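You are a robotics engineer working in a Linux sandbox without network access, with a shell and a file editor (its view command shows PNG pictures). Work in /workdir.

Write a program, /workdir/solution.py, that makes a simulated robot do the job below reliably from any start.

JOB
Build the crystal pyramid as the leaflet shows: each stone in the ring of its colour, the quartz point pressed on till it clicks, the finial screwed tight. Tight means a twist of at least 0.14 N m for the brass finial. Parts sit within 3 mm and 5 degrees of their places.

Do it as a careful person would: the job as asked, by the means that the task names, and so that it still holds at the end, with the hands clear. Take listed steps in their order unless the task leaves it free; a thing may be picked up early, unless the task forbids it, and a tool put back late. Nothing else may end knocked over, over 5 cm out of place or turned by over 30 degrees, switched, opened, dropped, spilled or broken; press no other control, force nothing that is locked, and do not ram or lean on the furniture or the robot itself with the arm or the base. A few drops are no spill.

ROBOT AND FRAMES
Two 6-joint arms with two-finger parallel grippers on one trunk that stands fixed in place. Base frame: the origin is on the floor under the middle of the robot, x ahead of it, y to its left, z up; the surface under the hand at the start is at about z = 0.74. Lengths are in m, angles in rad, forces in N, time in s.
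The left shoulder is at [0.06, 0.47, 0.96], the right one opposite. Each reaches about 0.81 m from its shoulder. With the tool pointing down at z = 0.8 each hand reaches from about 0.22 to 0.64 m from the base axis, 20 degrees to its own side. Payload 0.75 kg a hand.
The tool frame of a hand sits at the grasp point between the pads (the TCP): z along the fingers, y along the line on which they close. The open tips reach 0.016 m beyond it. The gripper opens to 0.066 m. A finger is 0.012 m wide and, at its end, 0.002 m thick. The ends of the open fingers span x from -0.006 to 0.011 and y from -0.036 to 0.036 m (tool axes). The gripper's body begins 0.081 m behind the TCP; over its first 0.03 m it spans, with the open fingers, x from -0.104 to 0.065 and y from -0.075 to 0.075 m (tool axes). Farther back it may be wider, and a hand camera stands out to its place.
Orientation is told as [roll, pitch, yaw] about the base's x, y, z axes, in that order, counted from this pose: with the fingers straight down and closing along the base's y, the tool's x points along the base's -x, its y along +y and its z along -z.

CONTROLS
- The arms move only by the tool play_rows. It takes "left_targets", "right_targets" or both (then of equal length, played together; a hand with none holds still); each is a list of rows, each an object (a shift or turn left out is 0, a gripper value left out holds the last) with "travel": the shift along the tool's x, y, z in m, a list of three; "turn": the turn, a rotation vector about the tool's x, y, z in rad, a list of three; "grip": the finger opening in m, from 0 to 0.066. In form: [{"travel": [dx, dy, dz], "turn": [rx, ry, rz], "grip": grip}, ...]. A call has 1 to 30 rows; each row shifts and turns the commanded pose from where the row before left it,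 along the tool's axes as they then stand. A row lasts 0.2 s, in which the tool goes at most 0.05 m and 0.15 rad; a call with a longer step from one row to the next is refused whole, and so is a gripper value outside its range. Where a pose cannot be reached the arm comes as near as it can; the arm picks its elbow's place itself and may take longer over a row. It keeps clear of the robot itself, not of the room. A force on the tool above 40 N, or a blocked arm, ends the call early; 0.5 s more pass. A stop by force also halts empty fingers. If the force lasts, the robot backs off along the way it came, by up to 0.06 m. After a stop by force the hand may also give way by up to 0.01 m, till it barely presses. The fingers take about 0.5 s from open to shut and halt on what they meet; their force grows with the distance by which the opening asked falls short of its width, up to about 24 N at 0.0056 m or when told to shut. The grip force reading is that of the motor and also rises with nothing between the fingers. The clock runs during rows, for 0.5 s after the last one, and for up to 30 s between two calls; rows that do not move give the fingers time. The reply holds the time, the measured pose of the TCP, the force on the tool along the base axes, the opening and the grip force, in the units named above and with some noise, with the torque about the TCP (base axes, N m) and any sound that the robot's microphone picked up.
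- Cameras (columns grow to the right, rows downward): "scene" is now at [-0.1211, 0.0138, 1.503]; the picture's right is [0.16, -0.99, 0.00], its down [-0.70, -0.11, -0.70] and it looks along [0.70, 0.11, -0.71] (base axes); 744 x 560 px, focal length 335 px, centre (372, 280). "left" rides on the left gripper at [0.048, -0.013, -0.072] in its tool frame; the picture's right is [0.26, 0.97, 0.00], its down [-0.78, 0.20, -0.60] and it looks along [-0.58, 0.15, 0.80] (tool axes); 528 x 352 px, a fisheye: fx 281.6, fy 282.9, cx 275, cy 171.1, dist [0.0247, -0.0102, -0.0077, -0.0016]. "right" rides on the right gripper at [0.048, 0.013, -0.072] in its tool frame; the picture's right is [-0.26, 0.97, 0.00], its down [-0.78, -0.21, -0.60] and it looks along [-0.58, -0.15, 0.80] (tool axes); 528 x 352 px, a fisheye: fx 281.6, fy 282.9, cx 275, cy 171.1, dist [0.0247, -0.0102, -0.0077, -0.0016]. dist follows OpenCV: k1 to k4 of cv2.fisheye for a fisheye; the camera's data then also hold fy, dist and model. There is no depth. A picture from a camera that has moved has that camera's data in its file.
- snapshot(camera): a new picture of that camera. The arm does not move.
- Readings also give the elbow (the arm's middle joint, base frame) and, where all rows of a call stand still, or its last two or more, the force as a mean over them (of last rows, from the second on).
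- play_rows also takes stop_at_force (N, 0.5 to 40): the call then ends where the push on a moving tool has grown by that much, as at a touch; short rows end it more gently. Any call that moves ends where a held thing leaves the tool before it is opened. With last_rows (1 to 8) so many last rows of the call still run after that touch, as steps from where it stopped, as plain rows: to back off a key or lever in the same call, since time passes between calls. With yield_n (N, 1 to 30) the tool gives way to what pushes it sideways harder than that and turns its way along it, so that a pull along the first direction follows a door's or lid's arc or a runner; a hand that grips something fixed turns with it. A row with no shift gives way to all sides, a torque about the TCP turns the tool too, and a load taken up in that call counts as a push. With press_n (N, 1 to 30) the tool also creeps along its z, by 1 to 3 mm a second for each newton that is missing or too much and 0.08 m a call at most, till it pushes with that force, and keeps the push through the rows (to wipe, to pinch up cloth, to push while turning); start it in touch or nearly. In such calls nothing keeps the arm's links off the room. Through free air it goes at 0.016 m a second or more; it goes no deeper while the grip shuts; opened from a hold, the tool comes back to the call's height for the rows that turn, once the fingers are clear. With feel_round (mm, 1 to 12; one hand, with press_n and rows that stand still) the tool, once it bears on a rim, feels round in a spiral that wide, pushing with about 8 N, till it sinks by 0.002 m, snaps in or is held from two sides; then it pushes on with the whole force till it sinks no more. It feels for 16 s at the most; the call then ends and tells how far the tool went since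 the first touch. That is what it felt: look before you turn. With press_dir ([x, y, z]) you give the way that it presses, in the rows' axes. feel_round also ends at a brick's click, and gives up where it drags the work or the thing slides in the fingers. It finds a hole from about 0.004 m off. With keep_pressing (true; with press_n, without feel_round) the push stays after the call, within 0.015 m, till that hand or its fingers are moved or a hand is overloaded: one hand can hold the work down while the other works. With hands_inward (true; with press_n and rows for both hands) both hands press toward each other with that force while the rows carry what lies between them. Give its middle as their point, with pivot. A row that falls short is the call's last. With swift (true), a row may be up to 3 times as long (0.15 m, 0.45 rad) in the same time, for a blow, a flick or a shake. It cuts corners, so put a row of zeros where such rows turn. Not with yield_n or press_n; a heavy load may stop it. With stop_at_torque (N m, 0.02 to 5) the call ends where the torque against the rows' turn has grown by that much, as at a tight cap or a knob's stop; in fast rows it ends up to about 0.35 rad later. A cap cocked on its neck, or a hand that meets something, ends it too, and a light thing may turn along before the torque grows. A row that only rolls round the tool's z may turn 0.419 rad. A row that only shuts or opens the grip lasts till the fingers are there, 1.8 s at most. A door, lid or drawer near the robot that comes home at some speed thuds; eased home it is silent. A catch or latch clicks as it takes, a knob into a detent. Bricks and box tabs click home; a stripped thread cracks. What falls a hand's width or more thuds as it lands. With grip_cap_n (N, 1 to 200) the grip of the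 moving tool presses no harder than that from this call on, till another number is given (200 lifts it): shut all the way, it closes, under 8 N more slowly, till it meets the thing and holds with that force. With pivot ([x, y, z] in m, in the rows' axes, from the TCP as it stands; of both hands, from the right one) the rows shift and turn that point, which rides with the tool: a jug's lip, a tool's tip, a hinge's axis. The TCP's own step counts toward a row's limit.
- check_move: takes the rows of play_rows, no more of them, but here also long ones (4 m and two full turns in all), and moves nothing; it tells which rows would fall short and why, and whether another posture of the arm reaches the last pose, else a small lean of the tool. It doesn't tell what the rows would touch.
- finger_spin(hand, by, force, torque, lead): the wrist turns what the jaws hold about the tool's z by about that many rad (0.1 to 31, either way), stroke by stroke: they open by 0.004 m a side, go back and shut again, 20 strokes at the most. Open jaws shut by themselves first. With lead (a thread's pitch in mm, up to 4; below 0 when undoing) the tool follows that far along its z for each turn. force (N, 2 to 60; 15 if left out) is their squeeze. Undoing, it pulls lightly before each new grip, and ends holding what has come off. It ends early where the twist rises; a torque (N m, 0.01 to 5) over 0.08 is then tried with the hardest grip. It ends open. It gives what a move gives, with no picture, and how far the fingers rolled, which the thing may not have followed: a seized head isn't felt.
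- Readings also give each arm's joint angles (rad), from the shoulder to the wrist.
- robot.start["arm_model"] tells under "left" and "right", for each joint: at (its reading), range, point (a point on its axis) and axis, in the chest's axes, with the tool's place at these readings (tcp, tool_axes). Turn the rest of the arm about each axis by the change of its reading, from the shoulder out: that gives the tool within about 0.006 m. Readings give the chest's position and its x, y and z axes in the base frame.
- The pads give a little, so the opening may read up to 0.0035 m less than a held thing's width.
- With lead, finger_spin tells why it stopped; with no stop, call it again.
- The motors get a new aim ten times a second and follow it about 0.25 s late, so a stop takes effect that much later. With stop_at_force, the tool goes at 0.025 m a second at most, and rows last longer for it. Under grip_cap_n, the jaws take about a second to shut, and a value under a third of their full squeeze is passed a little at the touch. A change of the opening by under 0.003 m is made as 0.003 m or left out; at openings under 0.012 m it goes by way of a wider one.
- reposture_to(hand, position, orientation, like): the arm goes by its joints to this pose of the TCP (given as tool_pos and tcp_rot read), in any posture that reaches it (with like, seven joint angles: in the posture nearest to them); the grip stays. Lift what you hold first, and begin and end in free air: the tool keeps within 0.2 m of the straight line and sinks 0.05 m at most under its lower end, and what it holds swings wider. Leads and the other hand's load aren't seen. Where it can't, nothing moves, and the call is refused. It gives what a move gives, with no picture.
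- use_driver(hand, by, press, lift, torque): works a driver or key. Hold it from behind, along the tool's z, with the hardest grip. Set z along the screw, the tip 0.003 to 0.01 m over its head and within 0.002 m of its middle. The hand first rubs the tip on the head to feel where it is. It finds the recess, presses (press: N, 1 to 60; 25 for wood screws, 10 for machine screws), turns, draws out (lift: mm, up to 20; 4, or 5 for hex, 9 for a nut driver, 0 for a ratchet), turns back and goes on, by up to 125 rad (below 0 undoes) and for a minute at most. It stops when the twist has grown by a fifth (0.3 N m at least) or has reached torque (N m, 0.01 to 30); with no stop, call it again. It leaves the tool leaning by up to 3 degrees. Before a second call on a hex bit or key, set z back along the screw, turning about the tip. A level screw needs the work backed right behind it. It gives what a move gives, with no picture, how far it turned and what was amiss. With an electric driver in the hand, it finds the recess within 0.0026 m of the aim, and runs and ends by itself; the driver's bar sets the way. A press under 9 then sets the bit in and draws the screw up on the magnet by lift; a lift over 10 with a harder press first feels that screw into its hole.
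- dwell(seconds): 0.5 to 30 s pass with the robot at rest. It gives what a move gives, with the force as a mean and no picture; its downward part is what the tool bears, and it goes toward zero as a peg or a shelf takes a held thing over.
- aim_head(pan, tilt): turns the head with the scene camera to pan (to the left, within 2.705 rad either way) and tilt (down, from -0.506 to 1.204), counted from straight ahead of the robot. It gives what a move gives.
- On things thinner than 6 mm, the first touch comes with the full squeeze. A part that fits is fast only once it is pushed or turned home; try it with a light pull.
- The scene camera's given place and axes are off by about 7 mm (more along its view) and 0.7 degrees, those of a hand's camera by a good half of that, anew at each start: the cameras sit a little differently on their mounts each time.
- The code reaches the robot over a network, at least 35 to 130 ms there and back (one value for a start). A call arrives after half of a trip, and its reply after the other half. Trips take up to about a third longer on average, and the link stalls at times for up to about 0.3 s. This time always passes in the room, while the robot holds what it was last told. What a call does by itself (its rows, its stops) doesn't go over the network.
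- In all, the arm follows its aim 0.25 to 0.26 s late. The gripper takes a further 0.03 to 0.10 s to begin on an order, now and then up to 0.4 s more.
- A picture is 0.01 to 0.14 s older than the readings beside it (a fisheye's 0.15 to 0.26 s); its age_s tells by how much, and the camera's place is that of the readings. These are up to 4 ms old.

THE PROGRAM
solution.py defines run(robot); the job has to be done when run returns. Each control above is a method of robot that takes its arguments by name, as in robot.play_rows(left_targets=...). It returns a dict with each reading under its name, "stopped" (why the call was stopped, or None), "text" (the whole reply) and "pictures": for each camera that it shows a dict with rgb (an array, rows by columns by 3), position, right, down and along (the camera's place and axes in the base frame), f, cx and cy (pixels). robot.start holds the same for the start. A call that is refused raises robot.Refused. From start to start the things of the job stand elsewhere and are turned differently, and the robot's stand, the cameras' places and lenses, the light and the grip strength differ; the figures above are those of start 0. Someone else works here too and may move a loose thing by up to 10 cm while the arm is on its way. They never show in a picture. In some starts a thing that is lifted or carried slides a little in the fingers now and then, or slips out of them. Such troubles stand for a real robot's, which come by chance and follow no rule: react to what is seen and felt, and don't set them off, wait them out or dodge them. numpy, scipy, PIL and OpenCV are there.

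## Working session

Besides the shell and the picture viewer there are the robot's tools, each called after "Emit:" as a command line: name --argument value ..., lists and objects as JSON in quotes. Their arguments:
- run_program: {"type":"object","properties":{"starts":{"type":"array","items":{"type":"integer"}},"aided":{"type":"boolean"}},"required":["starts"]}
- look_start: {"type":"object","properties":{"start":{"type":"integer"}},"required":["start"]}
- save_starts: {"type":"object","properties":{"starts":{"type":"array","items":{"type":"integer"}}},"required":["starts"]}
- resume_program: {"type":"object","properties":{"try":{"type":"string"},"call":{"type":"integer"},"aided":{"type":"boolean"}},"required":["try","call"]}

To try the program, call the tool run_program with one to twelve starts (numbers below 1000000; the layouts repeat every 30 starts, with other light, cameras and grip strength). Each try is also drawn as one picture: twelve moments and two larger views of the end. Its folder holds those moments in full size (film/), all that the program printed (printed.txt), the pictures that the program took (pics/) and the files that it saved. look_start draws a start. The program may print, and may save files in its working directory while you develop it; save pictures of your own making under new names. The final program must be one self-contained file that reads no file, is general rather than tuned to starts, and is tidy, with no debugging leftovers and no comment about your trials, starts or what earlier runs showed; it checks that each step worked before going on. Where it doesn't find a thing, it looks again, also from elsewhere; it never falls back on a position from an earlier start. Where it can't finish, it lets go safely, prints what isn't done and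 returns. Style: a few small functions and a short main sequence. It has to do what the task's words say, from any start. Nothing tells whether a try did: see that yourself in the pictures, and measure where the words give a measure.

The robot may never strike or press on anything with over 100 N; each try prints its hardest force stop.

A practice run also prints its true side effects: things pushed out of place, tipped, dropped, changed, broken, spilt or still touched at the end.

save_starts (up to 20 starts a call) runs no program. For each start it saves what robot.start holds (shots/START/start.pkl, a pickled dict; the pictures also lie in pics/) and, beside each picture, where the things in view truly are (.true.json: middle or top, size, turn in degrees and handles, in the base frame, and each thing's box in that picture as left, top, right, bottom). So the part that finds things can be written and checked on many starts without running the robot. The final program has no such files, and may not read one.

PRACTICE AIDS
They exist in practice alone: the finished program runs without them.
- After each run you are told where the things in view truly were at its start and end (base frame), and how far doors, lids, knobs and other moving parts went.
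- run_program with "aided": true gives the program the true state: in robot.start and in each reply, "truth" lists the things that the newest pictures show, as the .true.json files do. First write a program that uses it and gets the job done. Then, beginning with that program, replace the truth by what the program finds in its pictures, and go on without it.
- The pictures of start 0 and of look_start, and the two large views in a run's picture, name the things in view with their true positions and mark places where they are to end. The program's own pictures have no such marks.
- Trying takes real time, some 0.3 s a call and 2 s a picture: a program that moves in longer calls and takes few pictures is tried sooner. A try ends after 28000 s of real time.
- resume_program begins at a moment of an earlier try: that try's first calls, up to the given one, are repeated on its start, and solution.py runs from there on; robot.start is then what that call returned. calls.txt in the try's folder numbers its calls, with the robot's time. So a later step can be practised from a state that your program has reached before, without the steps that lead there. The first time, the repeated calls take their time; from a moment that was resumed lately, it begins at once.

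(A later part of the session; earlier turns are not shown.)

```bash
cd /workdir; cat src/d_vision.py src/e_survey.py
```

```text
# ---------------------------------------------------------------------------------------------- pictures

# Colour classes against the mat: mean and spread of log(red / blue), log(red * blue / green ** 2) and log(brightness).
PALETTE = [
    ('mat', 0.00, 0.00, -0.03, 0.04, 0.025, 0.14), ('mat', 0.05, 0.00, -0.45, 0.07, 0.035, 0.25),
    ('wood', 0.34, -0.03, 0.15, 0.05, 0.03, 0.10), ('wood', 0.49, -0.03, -0.15, 0.09, 0.035, 0.18),
    ('walnut', 0.44, 0.15, -0.52, 0.10, 0.04, 0.14), ('walnut', 0.40, 0.12, -1.10, 0.15, 0.06, 0.35),
    ('black', 0.00, 0.10, -1.40, 0.16, 0.08, 0.45),
    ('white', -0.02, 0.12, 0.05, 0.06, 0.03, 0.25), ('white', -0.12, 0.15, -0.60, 0.07, 0.035, 0.22),
    ('white', 0.12, 0.10, -0.42, 0.06, 0.03, 0.20),
    ('copper', 0.50, 0.12, -0.10, 0.16, 0.05, 0.20), ('copper', 0.76, 0.16, -0.41, 0.11, 0.04, 0.20),
    ('copper', 1.00, 0.11, -0.62, 0.16, 0.06, 0.25),
    ('brass', 0.64, -0.29, 0.00, 0.18, 0.10, 0.22), ('brass', 1.12, -0.53, -0.42, 0.18, 0.08, 0.22),
    ('blue', -0.88, 0.39, -1.08, 0.18, 0.06, 0.32), ('blue', -0.59, 0.48, -0.62, 0.16, 0.07, 0.18),
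    ('pink', 0.25, 0.56, -0.10, 0.07, 0.09, 0.28), ('purple', -0.22, 0.98, -0.60, 0.09, 0.14, 0.30),
    ('green', -0.13, -0.58, -0.40, 0.10, 0.12, 0.15), ('green', -0.27, -0.88, -0.92, 0.09, 0.12, 0.28),
]
# From afar, thin copper and the wound disc blend into other browns.
BLENDS = {'copper': ('copper', 'walnut'), 'black': ('black', 'copper', 'walnut')}
CLASSES = list(dict.fromkeys(row[0] for row in PALETTE))


def sample(image, pixels):
    flat = pixels.reshape(-1, 2).astype('f4')
    padded = np.resize(flat, (len(flat) // 512 + 1, 512, 2))
    values = cv2.remap(image, padded, None, cv2.INTER_LINEAR, borderMode=cv2.BORDER_REPLICATE)
    return values.reshape(-1, *image.shape[2:])[:len(flat)].reshape(*pixels.shape[:-1], *image.shape[2:])


def in_sight(eye, points, others, margin=0.001):
    """Tells which points no other thing hides from an eye."""
    seen, rays = np.ones(len(points), bool), points - eye - 0.002 * unit(points - eye)
    for thing in others:
        seen[seen] = ~thing.shape.hides(carry(inv(thing.pose), eye), rays[seen] @ thing.pose[:3, :3], margin)
    return seen


class Picture:
    """A picture with its lens and its camera's pose; a hand's picture also knows where the fingers are."""

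    def __init__(self, data, pose, mount=None, opening=0.0):
        self.rgb, self.pose, self.mount = data['rgb'], pose, mount
        self.focal = np.array([data['f'], data.get('fy', data['f'])])
        self.centre = np.array([data['cx'], data['cy']])
        self.fisheye = np.r_[np.array(data['dist'])[::-1], 1] if mount is not None else None
        self.circle = 1.02 * data['f'] if mount is not None else np.inf
        self.fingers = hand_blocks(opening)[:4] if mount is not None else []
        self.light = cv2.GaussianBlur((self.rgb.astype('f4') / 128) ** 2.2, (0, 0), 0.7)
        self.likeness = None

    def project(self, points):
        local = carry(inv(self.pose), points)
        if self.fisheye is None:
            return self.centre + self.focal * local[..., :2] / np.maximum(local[..., 2:], 0.01)
        angle = np.minimum(np.arctan2(norm(local[..., :2], axis=-1), local[..., 2]), 1.35)[..., None]
        return self.centre + self.focal * unit(local[..., :2]) * angle * np.polyval(self.fisheye, angle ** 2)

    def shows(self, points, others=(), margin=0.001):
        """Tells which points lie in the picture, clear of the fingers and of other things."""
        pixels, eye = self.project(points), self.pose[:3, 3]
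        seen = (pixels > 4).all(1) & (pixels < np.array(self.rgb.shape[1::-1]) - 5).all(1) & (norm(pixels - self.centre, axis=1) < self.circle)
        if self.fingers:
            to_tool = self.mount @ inv(self.pose)
            seen[seen] = ~meets_blocks(self.fingers, self.mount[:3, 3], (points[seen] - eye) @ to_tool[:3, :3].T, margin)
        seen[seen] = in_sight(eye, points[seen], others, margin)
        return seen

    def clear_pixels(self):
        """The pixels that lie inside the lens's circle and clear of the fingers, as ones."""
        height, width = self.rgb.shape[:2]
        if self.fisheye is None:
            return np.ones((height, width), 'f4')
        spots = (np.mgrid[1.5:width:4, 1.5:height:4].T.reshape(-1, 2) - self.centre) / self.focal
        angles = np.linspace(0, 1.35, 50)
        angle = np.interp(norm(spots, axis=1), angles * np.polyval(self.fisheye, angles ** 2), angles)[:, None]
        clear = self.shows(carry(self.pose, 0.2 * np.c_[unit(spots) * np.sin(angle), np.cos(angle)]), margin=0.002)
        return cv2.resize(clear.reshape(-1, len(np.arange(1.5, width, 4))).astype('f4'), (width, height))

    def free_pixels(self, known):
        """The pixels that neither the fingers nor the points of known things hide, as ones."""
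        free = self.clear_pixels()
        if len(known):
            sizes = 0.005 * self.focal[0] / norm(known - self.pose[:3, 3], axis=1)
            for (u, v), size in zip(self.project(known).round().astype(int).tolist(), np.ceil(sizes).astype(int).tolist()):
                cv2.circle(free, (u, v), size, 0, -1)
        return free

    def silhouette(self, points):
        """Tells which pixels a convex thing with these points covers."""
        hull = cv2.convexHull(np.round(8 * self.project(points)).astype('i4'))
        return cv2.fillConvexPoly(np.zeros(self.rgb.shape[:2], 'u1'), hull, 1, shift=3) > 0

    def like(self, names):
        return self.likeness[..., [CLASSES.index(name) for name in names]].sum(2, dtype='f4') / 255

    def classify(self, mat):
        """Works out, for each pixel, how likely each colour class is."""
        logs = np.log((cv2.GaussianBlur(self.rgb.astype('f4'), (0, 0), 0.6) + 6) / (mat + 6)).astype('f4')
        traits = logs @ np.array([[1, 1, 0.5], [0, -2, 0.5], [-1, 1, 0]], 'f4')
        odds = np.zeros((*logs.shape[:2], len(CLASSES)), 'f4')
        for name, *numbers in PALETTE:
            mean, spread = np.array(numbers, 'f4').reshape(2, 3)
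            odds[..., CLASSES.index(name)] += (1 + (((traits - mean) / spread) ** 2).sum(2) / 8) ** -5.5 / spread.prod() ** 0.5
        self.likeness = (255 * odds / (odds.sum(2, keepdims=True) + 1e-3)).astype('u1')


def mat_colour(pictures):
    """The colour of the cutting mat, the least red of the large surfaces in front of the robot."""
    points = slab_points(0.33, 0.55, -0.3, 0.4, TABLE)
    colours = np.concatenate([sample(picture.rgb, picture.project(points[picture.shows(points)])) for picture in pictures]) + 6.0
    colours = colours[colours[:, 1] > 0.6 * np.median(colours[:, 1])]
    redness = np.log(colours[:, 0] / colours[:, 1])
    return np.median(colours[np.abs(redness - np.percentile(redness, 15)) < 0.035], 0) - 6


def outline(picture, shape, pose, others):
    """The visible edge samples of a thing: places, pixels, picture normals, and whether they bound its silhouette."""
    eye = carry(inv(pose), picture.pose[:3, 3])
    edges = np.concatenate([shape.rims, *(side_edges(solid, eye) for solid in shape.solids)])
    step = unit(np.cross(edges[:, :3] - eye, edges[:, 3:]))
    hit = [meets_solids(shape.solids, eye, 3 * (edges[:, :3] + sign * 1e-4 * step - eye)) for sign in (1, -1)]
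    edges[hit[0], 3:] *= -1
    marks = shape.marks[~meets_solids(shape.solids, eye, 0.99 * (shape.marks[:, :3] - eye))]
    edges = np.r_[edges[hit[0] != hit[1]], marks]
    bounds = np.arange(len(edges)) < len(edges) - len(marks)
    points = carry(pose, edges[:, :3])
    seen = picture.shows(points, others)
    points, pixels = points[seen], picture.project(points[seen])
    along = unit(picture.project(points + 1e-4 * unit(edges[seen, 3:]) @ pose[:3, :3].T) - pixels)
    return points, pixels, np.c_[-along[:, 1], along[:, 0]], bounds[seen]


def find_edges(picture, pixels, normals, radius, favour=1.0):
    """Looks along each normal for the best step in colour; gives its distance in pixels and its contrast."""
    steps = np.arange(-radius - 1, radius + 1.01, 0.5)
    line = sample(picture.light, pixels[:, None] + normals[:, None] * steps[:, None])
    slope = norm(line[:, 2:] - line[:, :-2], axis=2)
    contrast = slope / (norm(line[:, 1:-1], axis=2) + 0.15)
    steps, rows = steps[1:-1], np.arange(len(pixels))
    peak = np.pad((slope[:, 1:-1] >= slope[:, 2:]) & (slope[:, 1:-1] >= slope[:, :-2]), ((0, 0), (1, 1)))
    merit = peak * np.minimum(contrast, 0.3) * favour * np.exp(-0.5 * (steps / radius) ** 2)
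    best = merit.argmax(1).clip(1, len(steps) - 2)
    a, b, c = (slope[rows, best + k] for k in (-1, 0, 1))
    return steps[best] + 0.25 * (a - c) / np.minimum(a - 2 * b + c, -1e-9), (peak * contrast)[rows, best]


def colour_steps(picture, shape, pixels, normals, bounds, radius):
    """Along each normal, how much each place looks like the step from the thing's colours to others."""
    own = picture.like(set(shape.colours))
    steps = np.arange(-radius - 2.5, radius + 2.51, 0.5)
    line = sample(own, pixels[:, None] + normals[:, None] * steps[:, None])
    return np.where(bounds[:, None], 0.2 + line[:, :-8] * (1 - line[:, 8:]), 1)


def edge_equations(picture, shape, pose, others, radius):
    """For each edge sample: how it moves with the pose and with a blur of the outline, its miss, and its contrast."""
    points, pixels, normals, bounds = outline(picture, shape, pose, others)
    favour = colour_steps(picture, shape, pixels, normals, bounds, radius) if shape.colours else 1.0
    shift = np.stack([((picture.project(points + 1e-6 * axis) - pixels) * normals).sum(1) / 1e-6 for axis in pose[:3, :3].T], 1)
    return np.column_stack([shift, np.cross(carry(inv(pose), points), shift), bounds, *find_edges(picture, pixels, normals, radius, favour)])


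def fit(pictures, shape, prior, spread, others=(), radii=(6, 4, 3, 2, 2), about=np.eye(4)):
    """Lays a thing's edges on those in the pictures, letting it shift and turn by some spread about a frame of its own.

    Gives the pose, the share of its edges that were found, and the information matrix of the pictures.
    """
    back = about[:3, :3].T
    scaled = np.block([[back, back @ np.cross(about[:3, 3], np.eye(3))], [0 * back, back]]) / np.array(spread)[:, None]
    pose, stiffness = prior, block_diag(scaled.T @ scaled, 4)
    for radius in radii:
        rows = np.concatenate([edge_equations(picture, shape, pose, others, radius) for picture in pictures])
        slopes, misses, clear = rows[:, :7], rows[:, 7], rows[:, 8] > 0.06
        change, rough, strayed = np.zeros(7), 0.00015 * norm(slopes[:, :3], axis=1), np.r_[screw(inv(prior) @ pose), 0]
        noise = np.hypot(0.25 * radius, rough)
        for scale in (4, 2, 1, 1, 1):
            weights = clear / (1 + ((misses - slopes @ change) / (scale * noise)) ** 2) ** 2 / (2 * noise) ** 2
            information = slopes.T @ (slopes * weights[:, None])
            change = np.linalg.solve(information + stiffness, slopes.T @ (weights * misses) - stiffness @ strayed)
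        pose = pose @ frame(change[:3], change[3:6])
    found = clear & (np.abs(misses - slopes @ change) < np.hypot(0.9, 3 * rough))
    return pose, found.sum() / (len(found) + 8), information[:6, :6]


def support(pictures, shape, pose, others):
    """How much of a thing's outline the pictures bear out, less half of what they do not, in stretches of six pixels."""
    total = 0
    for picture in pictures:
        _, pixels, normals, bounds = outline(picture, shape, pose, others)
        misses, contrasts = find_edges(picture, pixels, normals, 2, colour_steps(picture, shape, pixels, normals, bounds, 2))
        found = (contrasts > 0.06) & (np.abs(misses) < 1.5)
        total += len(np.unique(pixels[found] // 6, axis=0)) - len(np.unique(pixels[~found] // 6, axis=0)) / 2
    return total


def challenge(favourite, margin, pictures, shape, starts, spread, others, pivot):
    """Fits a thing from other starts, about a pivot. Gives the best of these fits if it beats the favourite by a margin, else that."""
    rivals = [fit(pictures, shape, start, spread, others, (18, 12, 8, 6, 4, 3, 2, 2), inv(start) @ pivot) for start in starts]
    least_match = 0.8 * colour_match(pictures, shape, favourite[0], others)
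    return max([favourite] + [rival for rival in rivals if rival[1] > 0.5 and colour_match(pictures, shape, rival[0], others) >= least_match],
               key=lambda result: support(pictures, shape, result[0], others) + margin * (result is favourite))


def colour_match(pictures, shape, pose, others=()):
    """How much the pictures show a thing's own colours where it should be."""
    total, count = 0.0, 0.5
    for picture, colour in itertools.product(pictures, sorted({colour for colour, _ in shape.spots})):
        spots, eye = np.array([place for own, place in shape.spots if own == colour]), carry(inv(pose), picture.pose[:3, 3])
        points = carry(pose, spots[~meets_solids(shape.solids[np.array(shape.colours, str) != colour], eye, spots - eye)])
        likeness = sample(picture.like(BLENDS.get(colour, (colour,))), picture.project(points[picture.shows(points, others)]))
        total, count = total + likeness.sum(), count + len(likeness)
    return total / count


def spill(pictures, shape, pose, mouth):
    """The share of a stone's colour about the mouth of its pocket that neither the ring nor the stone at a pose accounts for."""
    stray, total = 0, 50
    for picture in pictures:
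        own = cv2.morphologyEx(picture.like([shape.colour]), cv2.MORPH_OPEN, np.ones((3, 3))) > 0.5
        own &= picture.silhouette(mouth + np.r_[ring(0.03, 12), ring(0.03, 12) + (0, 0, 0.035)])
        due = picture.silhouette(carry(pose, 1.06 * shape.rims[:, :3])) | picture.silhouette(mouth + ring(0.0165, 24))
        stray, total = stray + (own & ~due).sum(), total + own.sum()
    return stray / total


def fit_colour(pictures, shape, guess, spread, mouth, known):
    """Lays a stone on its colour near its pocket, where the ring would mislead a fit to edges. Gives the share covered and the pose."""
    middle, views, total = frame(shape.skin.mean(0)), [], 50
    for picture in pictures:
        own, (pocket, inlay) = picture.like([shape.colour]), (picture.silhouette(mouth + ring(radius, 24)) for radius in (0.0102, 0.0162))
        views.append((picture, (own - (1 - own) * picture.free_pixels(known)) * (pocket | ~inlay)))
        total += views[-1][1][picture.silhouette(carry(guess @ middle, 2 * (shape.skin - middle[:3, 3])))].clip(0).sum()

    def moved(change):
        return guess @ middle @ frame(*(change * spread).reshape(2, 3)) @ inv(middle)

    def share(pose):
        points = np.maximum(carry(pose, shape.rims[::3, :3]), (-1, -1, mouth[2]))
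        return sum(weights[picture.silhouette(points)].sum() for picture, weights in views) / total

    best = differential_evolution(lambda change: 0.004 * change @ change - share(moved(change)), [(-2, 2)] * 6,
                                  maxiter=40, popsize=5, tol=0, polish=False, seed=0, x0=np.zeros(6))
    return share(moved(best.x)), moved(best.x)


class Survey:
    """The colours that several pictures show over a patch of the table, layer by layer.

    Where known points lie in a picture nothing counts; if those alike in colour are given, the colour counts beside them.
    """
    CELL = 0.002

    def __init__(self, pictures, low, high, known=(), alike=None):
        counts = np.ceil((np.array(high) - low) / self.CELL / 4).astype(int)
        self.grid = low + self.CELL * np.indices(4 * counts).transpose(1, 2, 0)
        self.coarse = self.grid[::4, ::4] + 1.5 * self.CELL
        self.views = [(picture, picture.free_pixels(known), picture.free_pixels(known if alike is None else alike)) for picture in pictures]
        self.layers = {}

    def layer(self, level, names):
        """At one height, the mean likeness to some colour classes, and where anything was seen."""
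        if (level, names) not in self.layers:
            points = np.dstack([self.coarse, np.full(self.coarse.shape[:2], TABLE + 0.005 * level)])
            total = np.zeros(self.grid.shape, 'f4')
            for picture, free, distinct in self.views:
                own = picture.like(names) * distinct
                where = np.dstack([picture.project(points), 1 / norm(points - picture.pose[:3, 3], axis=2).clip(0.15)]).astype('f4')
                u, v, nearness = cv2.split(cv2.resize(where, None, fx=4, fy=4))
                total += cv2.remap(np.dstack([own, np.maximum(own, free)]), u, v, cv2.INTER_LINEAR) * nearness[..., None]
            self.layers[level, names] = total / (total[..., 1:] + 1)
        return self.layers[level, names]

    def gather(self, probes, doubt):
        """For each cell, the mean likeness at probes (classes, place) set about it; unseen ones count against it by the doubt."""
        sums = np.zeros(self.grid.shape, 'f4')
        for names, place in probes:
            shifts = [round(x / self.CELL) for x in place[:2]]
            target = tuple(slice(max(-k, 0), max(n - max(k, 0), 0)) for k, n in zip(shifts, sums.shape))
            source = tuple(slice(max(k, 0), max(n + min(k, 0), 0)) for k, n in zip(shifts, sums.shape))
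            sums[target] += self.layer(round(place[2] / 0.005), names)[source]
        return sums[..., 0] / (sums[..., 1] + doubt * (len(probes) - sums[..., 1]))

    def search(self, shape, stances, count=1):
        """The likeliest places of a thing in one of the stances on the table, as pairs of score and pose."""
        best, choice = np.zeros(self.grid.shape[:2], 'f4'), np.zeros(self.grid.shape[:2], int)
        for number, stance in enumerate(stances):
            own = self.gather([(BLENDS.get(colour, (colour,)), carry(stance, place)) for colour, place in shape.spots], 0.8)
            around = self.gather([(('mat', 'wood'), place) for place in halo(carry(stance, shape.skin))], 0.3)
            score = cv2.GaussianBlur(own * (0.1 + around), (0, 0), 1)
            choice[score > best] = number
            best = np.maximum(best, score)
        for _ in range(count):
            cell = np.unravel_index(best.argmax(), best.shape)
            yield best[cell], frame((*self.grid[cell], TABLE)) @ stances[choice[cell]]
            best[norm(self.grid - self.grid[cell], axis=2) < 0.025] = 0

    def volume(self, colour):
        """How much more than its surroundings each little cube over the patch has a colour in all pictures."""
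        layers = np.stack([self.layer(level, (colour,)) for level in np.arange(0, 0.2, self.CELL) / 0.005], 2)
        agreed = (layers[..., 0] / (10 - 9 * layers[..., 1])) ** 3
        return np.maximum(agreed - gaussian_filter(agreed, 6), 0)

    def roam(self, shape, count):
        """The likeliest poses of a thing that may lie anyhow: random poses are bred while the volume comes into focus."""
        volume, spots = self.volume(shape.colour), np.array([place for own, place in shape.spots if own == shape.colour]) / self.CELL
        random, odds, middle = np.random.default_rng(0), volume.ravel().astype(float) + 1e-12, spots.mean(0)
        spins = Rotation.from_quat(random.normal(size=(200000, 4)))
        places = np.array(np.unravel_index(random.choice(volume.size, len(spins), p=odds / odds.sum()), volume.shape)).T
        places = places - spins.apply(random.choice(spots - middle, len(spins)))

        def scores(blur):
            blurred, batches = gaussian_filter(volume, blur) ** 0.5, zip(np.array_split(spins.as_matrix(), 20), np.array_split(places, 20))
            return np.concatenate([map_coordinates(blurred, (turn @ (spots - middle).T + place[..., None]).swapaxes(0, 1), order=0).mean(1)
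                                   for turn, place in batches])

        kept, litter = np.argsort(-scores(2))[:400], np.linspace(0, 1, 30)[:, None]
        for blur in np.geomspace(2, 0.5, 14):
            jolts = (blur * litter * random.normal(size=(len(kept), len(litter), 6))).reshape(-1, 6)
            places = places[kept.repeat(len(litter))] + jolts[:, :3]
            spins = Rotation.from_rotvec(1.5 * jolts[:, 3:] / norm(spots - middle, axis=1).max()) * spins[kept.repeat(len(litter))]
            merits = scores(blur)
            kept = merits.reshape(len(kept), -1).argmax(1) + len(litter) * np.arange(len(kept))
        for _ in range(count):
            best = kept[merits[kept].argmax()]
            yield merits[best], frame((places[best] - spins[best].apply(middle)) * self.CELL + (*self.grid[0, 0], TABLE), spins[best].as_rotvec())
            merits[norm(places - places[best], axis=1) < 4] = 0


def halo(points):
    """Places on the table just clear of the footprint of some points."""
    (x0, y0), (x1, y1) = points[:, :2].min(0) - 0.012, points[:, :2].max(0) + 0.012
    places = slab_points(x0, x1, y0, y1, 0)
    gaps = KDTree(points[:, :2]).query(places[:, :2])[0]
    places = places[(gaps > 0.006) & (gaps < 0.014)]
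    return places[np.random.RandomState(0).permutation(len(places))[:28]]
```

```bash
cd /workdir; cat src/f_arm.py src/g_calib.py
```

```text
# ---------------------------------------------------------------------------------------------- the arms

ELBOW_OFFSET, UPPER_ARM, FOREARM, WRIST, REACH = 0.0595, 0.3001, 0.3001, 0.1998, 0.6025
JOINT_LOW, JOINT_HIGH = np.array([-2.5, -1.7, 0.3, -2.9, 0.2, -3.0]), np.array([2.5, 1.215, 3.0, 2.9, 2.15, 3.0])
JOINT_PLAY = np.array([0.002, 0.0115, 0.005, 0.0014, 0.0025, 0.0014])
JOINT_SAG = np.array([0, 0.018, 0.012, 0, 0, 0])
JOINT_STIFFNESS = np.array([120, 220, 180, 50, 130, 10])
DECK_FRONT, DECK_TOP = 0.18, 0.845
OPEN = 0.066


def shoulder(side):
    return np.array([0.06, 0.47 * side, 0.96])


def forward(joints, side):
    return (yawed(-side * joints[0], shoulder(side)) @ pitched(joints[1]) @ pitched(joints[2], (ELBOW_OFFSET, 0, UPPER_ARM))
            @ yawed(-side * joints[3], (0, 0, FOREARM)) @ pitched(joints[4]) @ yawed(-side * joints[5]) @ frame((0, 0, WRIST)))


def inverse(pose, side):
    """The elbow-up joint angles for a tool pose; out of reach, the elbow comes out straight."""
    wrist = pose[:3, 3] - WRIST * pose[:3, 2] - shoulder(side)
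    upper, crook = np.hypot(ELBOW_OFFSET, UPPER_ARM), np.arctan2(ELBOW_OFFSET, UPPER_ARM)
    bend = np.arccos(np.clip((wrist @ wrist - upper ** 2 - FOREARM ** 2) / (2 * upper * FOREARM), -1, 1))
    lift = np.arctan2(norm(wrist[:2]), wrist[2]) - np.arctan2(FOREARM * np.sin(bend), upper + FOREARM * np.cos(bend))
    hand = (yawed(heading(wrist)) @ pitched(lift + bend))[:3, :3].T @ pose[:3, :3]
    return np.array([-side * heading(wrist), lift - crook, bend + crook, -side * heading(hand[:, 2]),
                     np.arccos(np.clip(hand[2, 2], -1, 1)), -side * np.arctan2(hand[2, 1], -hand[2, 0])])


class Arm:
    """One arm: its readings, its calibration, what it holds and its basic moves."""
    shape = HAND

    def __init__(self, robot, name):
        self.robot, self.name, self.side = robot, name, 1 if name == 'left' else -1
        self.offsets, self.base, self.tool = np.zeros(6), np.eye(4), np.eye(4)
        self.mount, self.lens, self.mat, self.left_bound = MOUNTS[self.side], MOUNTS[self.side], None, 0.62
        self.load, self.hold, self.first_hold, self.heard = None, None, None, ''
        self.note(robot.start)
        self.sent, self.taut, self.adrift = self.joints, np.zeros(6), True

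    def note(self, reply):
        read = frame(reply[self.name + '_tool_pos'], Rotation.from_euler('xyz', reply[self.name + '_tcp_rot']).as_rotvec())
        self.joints, self.opening, self.reply = inverse(read @ DOWN, self.side), reply[self.name + '_width'], reply
        self.heard += str(reply.get('heard') or '')
        if self.load:
            self.load.pose = self.pose @ self.hold

    @property
    def pose(self):
        return self.pose_at(self.joints)

    def pose_at(self, joints):
        return self.base @ forward(joints + self.offsets, self.side) @ self.tool

    def joints_for(self, pose):
        return inverse(inv(self.base) @ pose @ inv(self.tool), self.side) - self.offsets

    def room(self, joints):
        """The hand's gap to the robot's deck, as the controller reckons it, and to the furniture at the table's left end."""
        read = carry(forward(joints, self.side), HAND.skin)
        deck = np.maximum(read[:, 0] - DECK_FRONT, read[:, 2] - DECK_TOP).min()
        return min(deck, self.left_bound - carry(self.pose_at(joints), HAND.skin)[:, 1].max())

    def slack(self, pose):
        """How far the arm would be from its limits at a pose, in radians; below zero it is out of reach."""
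        joints = self.joints_for(pose)
        slack = min((joints - JOINT_LOW).min(), (JOINT_HIGH - joints).min(), joints[2] + self.offsets[2] - JOINT_LOW[2])
        return slack if slack < 0 else min(slack, 18 * self.room(joints))

    def within_reach(self, pose):
        """The pose, drawn in towards the shoulder as far as need be."""
        wrist = carry(inv(self.base) @ pose, np.array([0, 0, -WRIST])) - shoulder(self.side)
        excess = norm(wrist[:2]) - max(REACH ** 2 - wrist[2] ** 2, 0) ** 0.5
        return frame(-max(excess, 0) * unit(wrist * (1, 1, 0))) @ pose

    def bearing(self, place):
        return heading(place[:2] - shoulder(self.side)[:2])

    def rest_pose(self):
        place = np.array([0.28, 0.47 * self.side, 1.05])
        return pointing(self.bearing(place), 0, place)

    def rows(self, path):
        poses = [forward(joints, self.side) for joints in [self.sent, *path]]
        for before, after in zip(poses, poses[1:]):
            step = screw(inv(before) @ after)
            count = int(max(norm(step[:3]) / 0.048, norm(step[3:]) / 0.145)) + 1
            for k in range(count):
                travel = frame(turn=-step[3:] * k / count)[:3, :3] @ step[:3] / count
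                yield {'travel': travel.tolist(), 'turn': (step[3:] / count).tolist()}

    def play(self, path, grip=None, **options):
        """Sends the arm through a list of joint angles, a row each. Gives the reason if it was stopped."""
        rows, stopped = list(self.rows(path)), None
        if grip is not None:
            rows[0]['grip'] = float(np.clip(grip, 0, OPEN))
        while rows and not stopped:
            self.note(self.robot.play_rows(**{self.name + '_targets': rows[:30]}, **options))
            rows, stopped = rows[30:], self.reply['stopped'] or next((key for key in self.reply if 'out of reach' in key), None)
        self.sent, self.adrift = self.joints if stopped else path[-1], self.adrift or bool(stopped)
        if self.load and self.opening < 0.4 * self.load.width:
            lost, self.load = self.load, None
            lost.pose, lost.seated = lost.pose if lost.shape is PLINTH else None, False
            raise Trouble(f'the {lost.name} has slipped out of the fingers')
        return stopped

    def steer(self, path, grip=None, **options):
        """Follows a list of tool poses from where the arm is, taking up each joint's play where it turns back.

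        Tells whether it met something; that is a trouble unless the options ask to stop at a force.
        """
        commands, last, command = [], self.joints, self.sent
        for goal in (self.joints_for(self.within_reach(pose)) for pose in path):
            taut = np.clip(self.taut + (goal - last) / 0.002, -1, 1)
            command = command + goal - last + (taut - self.taut) * JOINT_PLAY
            commands.append(command)
            self.taut, last = taut, goal
        stopped = self.play(commands, grip, **options)
        if stopped and not options:
            raise Trouble(stopped)
        return bool(stopped)

    def glide(self, goal, grip=None):
        self.steer(between(self.pose, goal, 0.012), grip)

    def plumb(self, goal, step=0.02, **options):
        """Goes straight down or up to a pose, slowing towards the end; what is amiss sideways is put right at once."""
        height = self.pose[2, 3] - goal[2, 3]
        count = int(1.5 * abs(height) / step) + 1
        return self.steer([raised(goal, height * (1 - np.sin(np.pi / 2 * (k + 1) / count))) for k in range(count)], **options)

    def touch(self, goal, force=8):
        """Goes gently down towards a pose, and tells whether it met something on the way."""
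        return self.plumb(goal, 0.004, stop_at_force=force)

    def feel(self):
        """Feels round for a hole under the held part."""
        self.play([self.sent], press_n=8, press_dir=(-self.pose[2, :3]).tolist(), feel_round=4)
        self.reposture(self.joints)

    def push(self, force, wobble):
        """Pushes straight down while circling a little. The soft arm has to be aimed slantwise for that, the way it gives."""
        slopes = np.array([(self.pose_at(self.joints + 1e-6 * joint) - self.pose)[:3, 3] for joint in np.eye(6)])
        gives, start = unit(1e12 * slopes.T @ (slopes[:, 2] / JOINT_STIFFNESS)), self.pose_at(self.sent)
        shifts = np.r_[np.zeros((14, 3)), ring(wobble, 14), np.zeros((2, 3))] if wobble else np.zeros((18, 3))
        self.play([self.joints_for(frame(shift) @ start) for shift in shifts],
                  press_n=float(min(force * gives[2], 30)), press_dir=(-gives @ self.pose[:3, :3]).tolist())
        self.reposture(self.joints)

    def roll(self, wrist, **options):
        """Turns the last joint alone to an angle, counted anticlockwise from above. Gives the reason if it was stopped."""
        turn = wrist * self.side - self.sent[5]
        return self.play(np.linspace(self.sent, self.sent + (0, 0, 0, 0, 0, turn), int(abs(turn) / 0.143) + 2)[1:], **options)

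    def grip(self, opening):
        self.play([self.sent], opening)

    def arc(self, start, end):
        """Joint angles on the way between two sets of them, with no sag under the straight line."""
        first, last = forward(start, self.side), forward(end, self.side)
        count = int(max(norm(last[:3, 3] - first[:3, 3]) / 0.028, np.abs(end - start).max() / 0.09)) + 2
        for share in (1 - np.cos(np.pi * np.arange(1, count + 1) / count)) / 2:
            pose = forward(start + share * (end - start), self.side)
            lifted = inverse(raised(pose, max(first[2, 3] + share * (last[2, 3] - first[2, 3]) - pose[2, 3], 0)), self.side)
            yield lifted if lifted[2] > JOINT_LOW[2] else start + share * (end - start)

    def sweep(self, goal, grip=None):
        """Moves by the joints to a pose in free air."""
        if self.slack(goal) < -0.03:
            raise Trouble('a pose is out of reach')
        end = self.joints_for(goal) - JOINT_SAG
        if self.adrift:
            self.reposture(self.joints)
        self.taut = np.clip(self.taut + (end - self.sent) / 0.01, -1, 1)
        stopped = self.play(list(self.arc(self.sent, end)), grip)
        if stopped:
            raise Trouble(stopped)

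    def reposture(self, joints):
        """Goes to some joint angles as an absolute aim, after which the commanded pose is known again."""
        pose = forward(joints, self.side)
        self.note(self.robot.reposture_to(hand=self.name, position=pose[:3, 3].tolist(), like=np.insert(joints, 2, 0).tolist(),
                                          orientation=Rotation.from_matrix((pose @ DOWN)[:3, :3]).as_euler('xyz').tolist()))
        self.sent, self.adrift = joints, False

    def picture(self):
        picture = Picture(self.robot.snapshot(camera=self.name)['pictures'][self.name], self.pose @ self.lens, self.mount, self.opening)
        picture.joints = self.joints
        if self.mat is not None:
            picture.classify(self.mat)
        return picture


# ---------------------------------------------------------------------------------------------- calibration

# Three straight edges of a finger, in millimetres, y counted from its pad.
FINGER_EDGES = np.array([[(-1.12, -0.14, 16.85), (-21.76, 5.61, -40.06)], [(4.76, -0.15, 16.8), (-1.12, -0.14, 16.85)],
                         [(17.63, 21.29, -27.52), (7.69, -0.2, 22.19)]])


def find_mount(arm, pictures):
    """The camera's true place on the hand, from the outline of the open fingers."""
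    steps = np.linspace(0.08, 0.92, 16)[:, None]
    edges = [np.c_[(a + steps * (b - a) + (0, OPEN / 2 / MM, 0)) * (1, side, 1), np.tile(unit(b - a) * (side, 1, side), (16, 1))]
             for a, b in FINGER_EDGES for side in (1, -1)]
    fingers, blend = Shape(marks=edges), copy.copy(pictures[0])
    blend.pose, blend.fingers, blend.light = MOUNTS[arm.side], [], np.mean([picture.light for picture in pictures], 0)
    points, _, normals, _ = outline(blend, fingers, np.eye(4), ())
    shifts = np.stack(np.meshgrid(*[np.arange(-0.016, 0.0161, 0.0016)] * 3), -1).reshape(-1, 3)
    pixels, bright = blend.project(points + shifts[:, None]), np.log(blend.light.mean(2) + 0.05)
    scores = (sample(bright, pixels + 4 * normals) - sample(bright, pixels - 4 * normals)).mean(1)
    pose, quality, _ = fit([blend], fingers, frame(shifts[scores.argmax()]), [0.005] * 3 + [0.0045] * 3, radii=(5, 3, 2, 2, 2))
    if quality < 0.5:
        raise Trouble('the fingers do not show in the hand camera')
    return inv(pose) @ MOUNTS[arm.side]


def views_of(arm, target, heights):
    """Tool poses at some heights whose camera shows the target clear of the fingers, the easiest first."""
    poses, sight = [], arm.mount[:3, :3] @ unit(np.array([0, -0.28, 1]))
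    for swing, tilt, lean, height in itertools.product((-1.1, -0.6, 0, 0.6, 1.1), (0, 0.25, 0.5, 0.75), (-0.25, 0, 0.25), heights):
        pose = pointing(arm.bearing(target) + swing, tilt) @ frame(turn=(lean, 0, 0))
        eye, ray = carry(pose, arm.mount[:3, 3]), pose[:3, :3] @ sight
        pose[:3, 3] = target - eye + ray * (height + eye[2] - target[2]) / ray[2]
        if arm.slack(pose) > 0.1 and pose[0, 3] > 0.26:
            poses.append((abs(swing) + abs(tilt - 0.25) + 2 * abs(lean) + 0.2 / arm.slack(pose), pose))
    return [pose for _, pose in sorted(poses, key=lambda pair: pair[0])]


def most_unlike(arm, poses, count):
    """Some of the poses, as unlike each other in their joint angles as can be."""
    joints, chosen = np.array([arm.joints_for(pose) * (1, 1, 1, 1, 1, 0.5) for pose in poses]), [0][:len(poses)]
    while len(chosen) < min(count, len(poses)):
        chosen.append(int(norm(joints[:, None] - joints[chosen], axis=2).min(1).argmax()))
    return [poses[k] for k in sorted(chosen, key=lambda k: joints[k, 5])]


def find_plinth(picture, guess, others=(), reach=0.09):
    """The plinth's pose as one hand picture shows it, with the share of its edges found and their information."""
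    survey = Survey([picture], guess[:2, 3] - 0.13 - reach, guess[:2, 3] + 0.13 + reach)
    _, pose = next(survey.search(PLINTH, [yawed(heading(guess[:, 0]) + turn) for turn in np.arange(-0.24, 0.25, 0.06)]))
    return fit([picture], PLINTH, pose, [0.03] * 3 + [0.1] * 3, others, radii=(10, 8, 6, 4, 3, 2, 2))


def solve_offsets(arms, sightings, plinths):
    """Sets each arm's joint offsets, base, tool and lens so that they explain all sightings, and gives the plinth poses.

    A sighting is (arm, joint angles, number of the plinth pose, plinth in the camera, information matrix).
    """
    whiteners = [inv(np.linalg.cholesky(inv(information) + np.diag([0.0003] * 3 + [0.0018] * 3) ** 2)) for *_, information in sightings]
    own_spreads = [0.04] * 6 + [0.0015, 0.0015, 0.001] + [0.001, 0.001, 0.002, 0.003, 0.003]
    spreads = np.r_[own_spreads, own_spreads, np.tile([0.02, 0.02, 0.05], len(plinths))]
    centre = np.concatenate([np.zeros(28)] + [np.r_[pose[:2, 3], heading(pose[:, 0])] for pose in plinths])

    def adopt(numbers):
        for arm, own in zip(arms, numbers[:28].reshape(2, 14)):
            arm.offsets, arm.base, arm.tool = own[:6], frame(own[6:9]), frame((*own[9:11], 0), (*own[12:], 0))
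            arm.lens = frame(own[11] * unit(PAD[:3, 3] - arm.mount[:3, 3])) @ arm.mount
        return [yawed(yaw, (x, y, TABLE)) for x, y, yaw in numbers[28:].reshape(-1, 3)]

    def misses(numbers):
        placed = adopt(numbers)
        errors = [screw(inv(arm.pose_at(joints) @ arm.lens @ seen) @ placed[k]) for arm, joints, k, seen, _ in sightings]
        return np.concatenate([w @ e for w, e in zip(whiteners, errors)] + [(numbers - centre) / spreads])

    rough = least_squares(misses, centre, x_scale=spreads, max_nfev=3).x
    return adopt(least_squares(misses, rough, x_scale=spreads, loss='soft_l1', f_scale=2, max_nfev=5).x)
```

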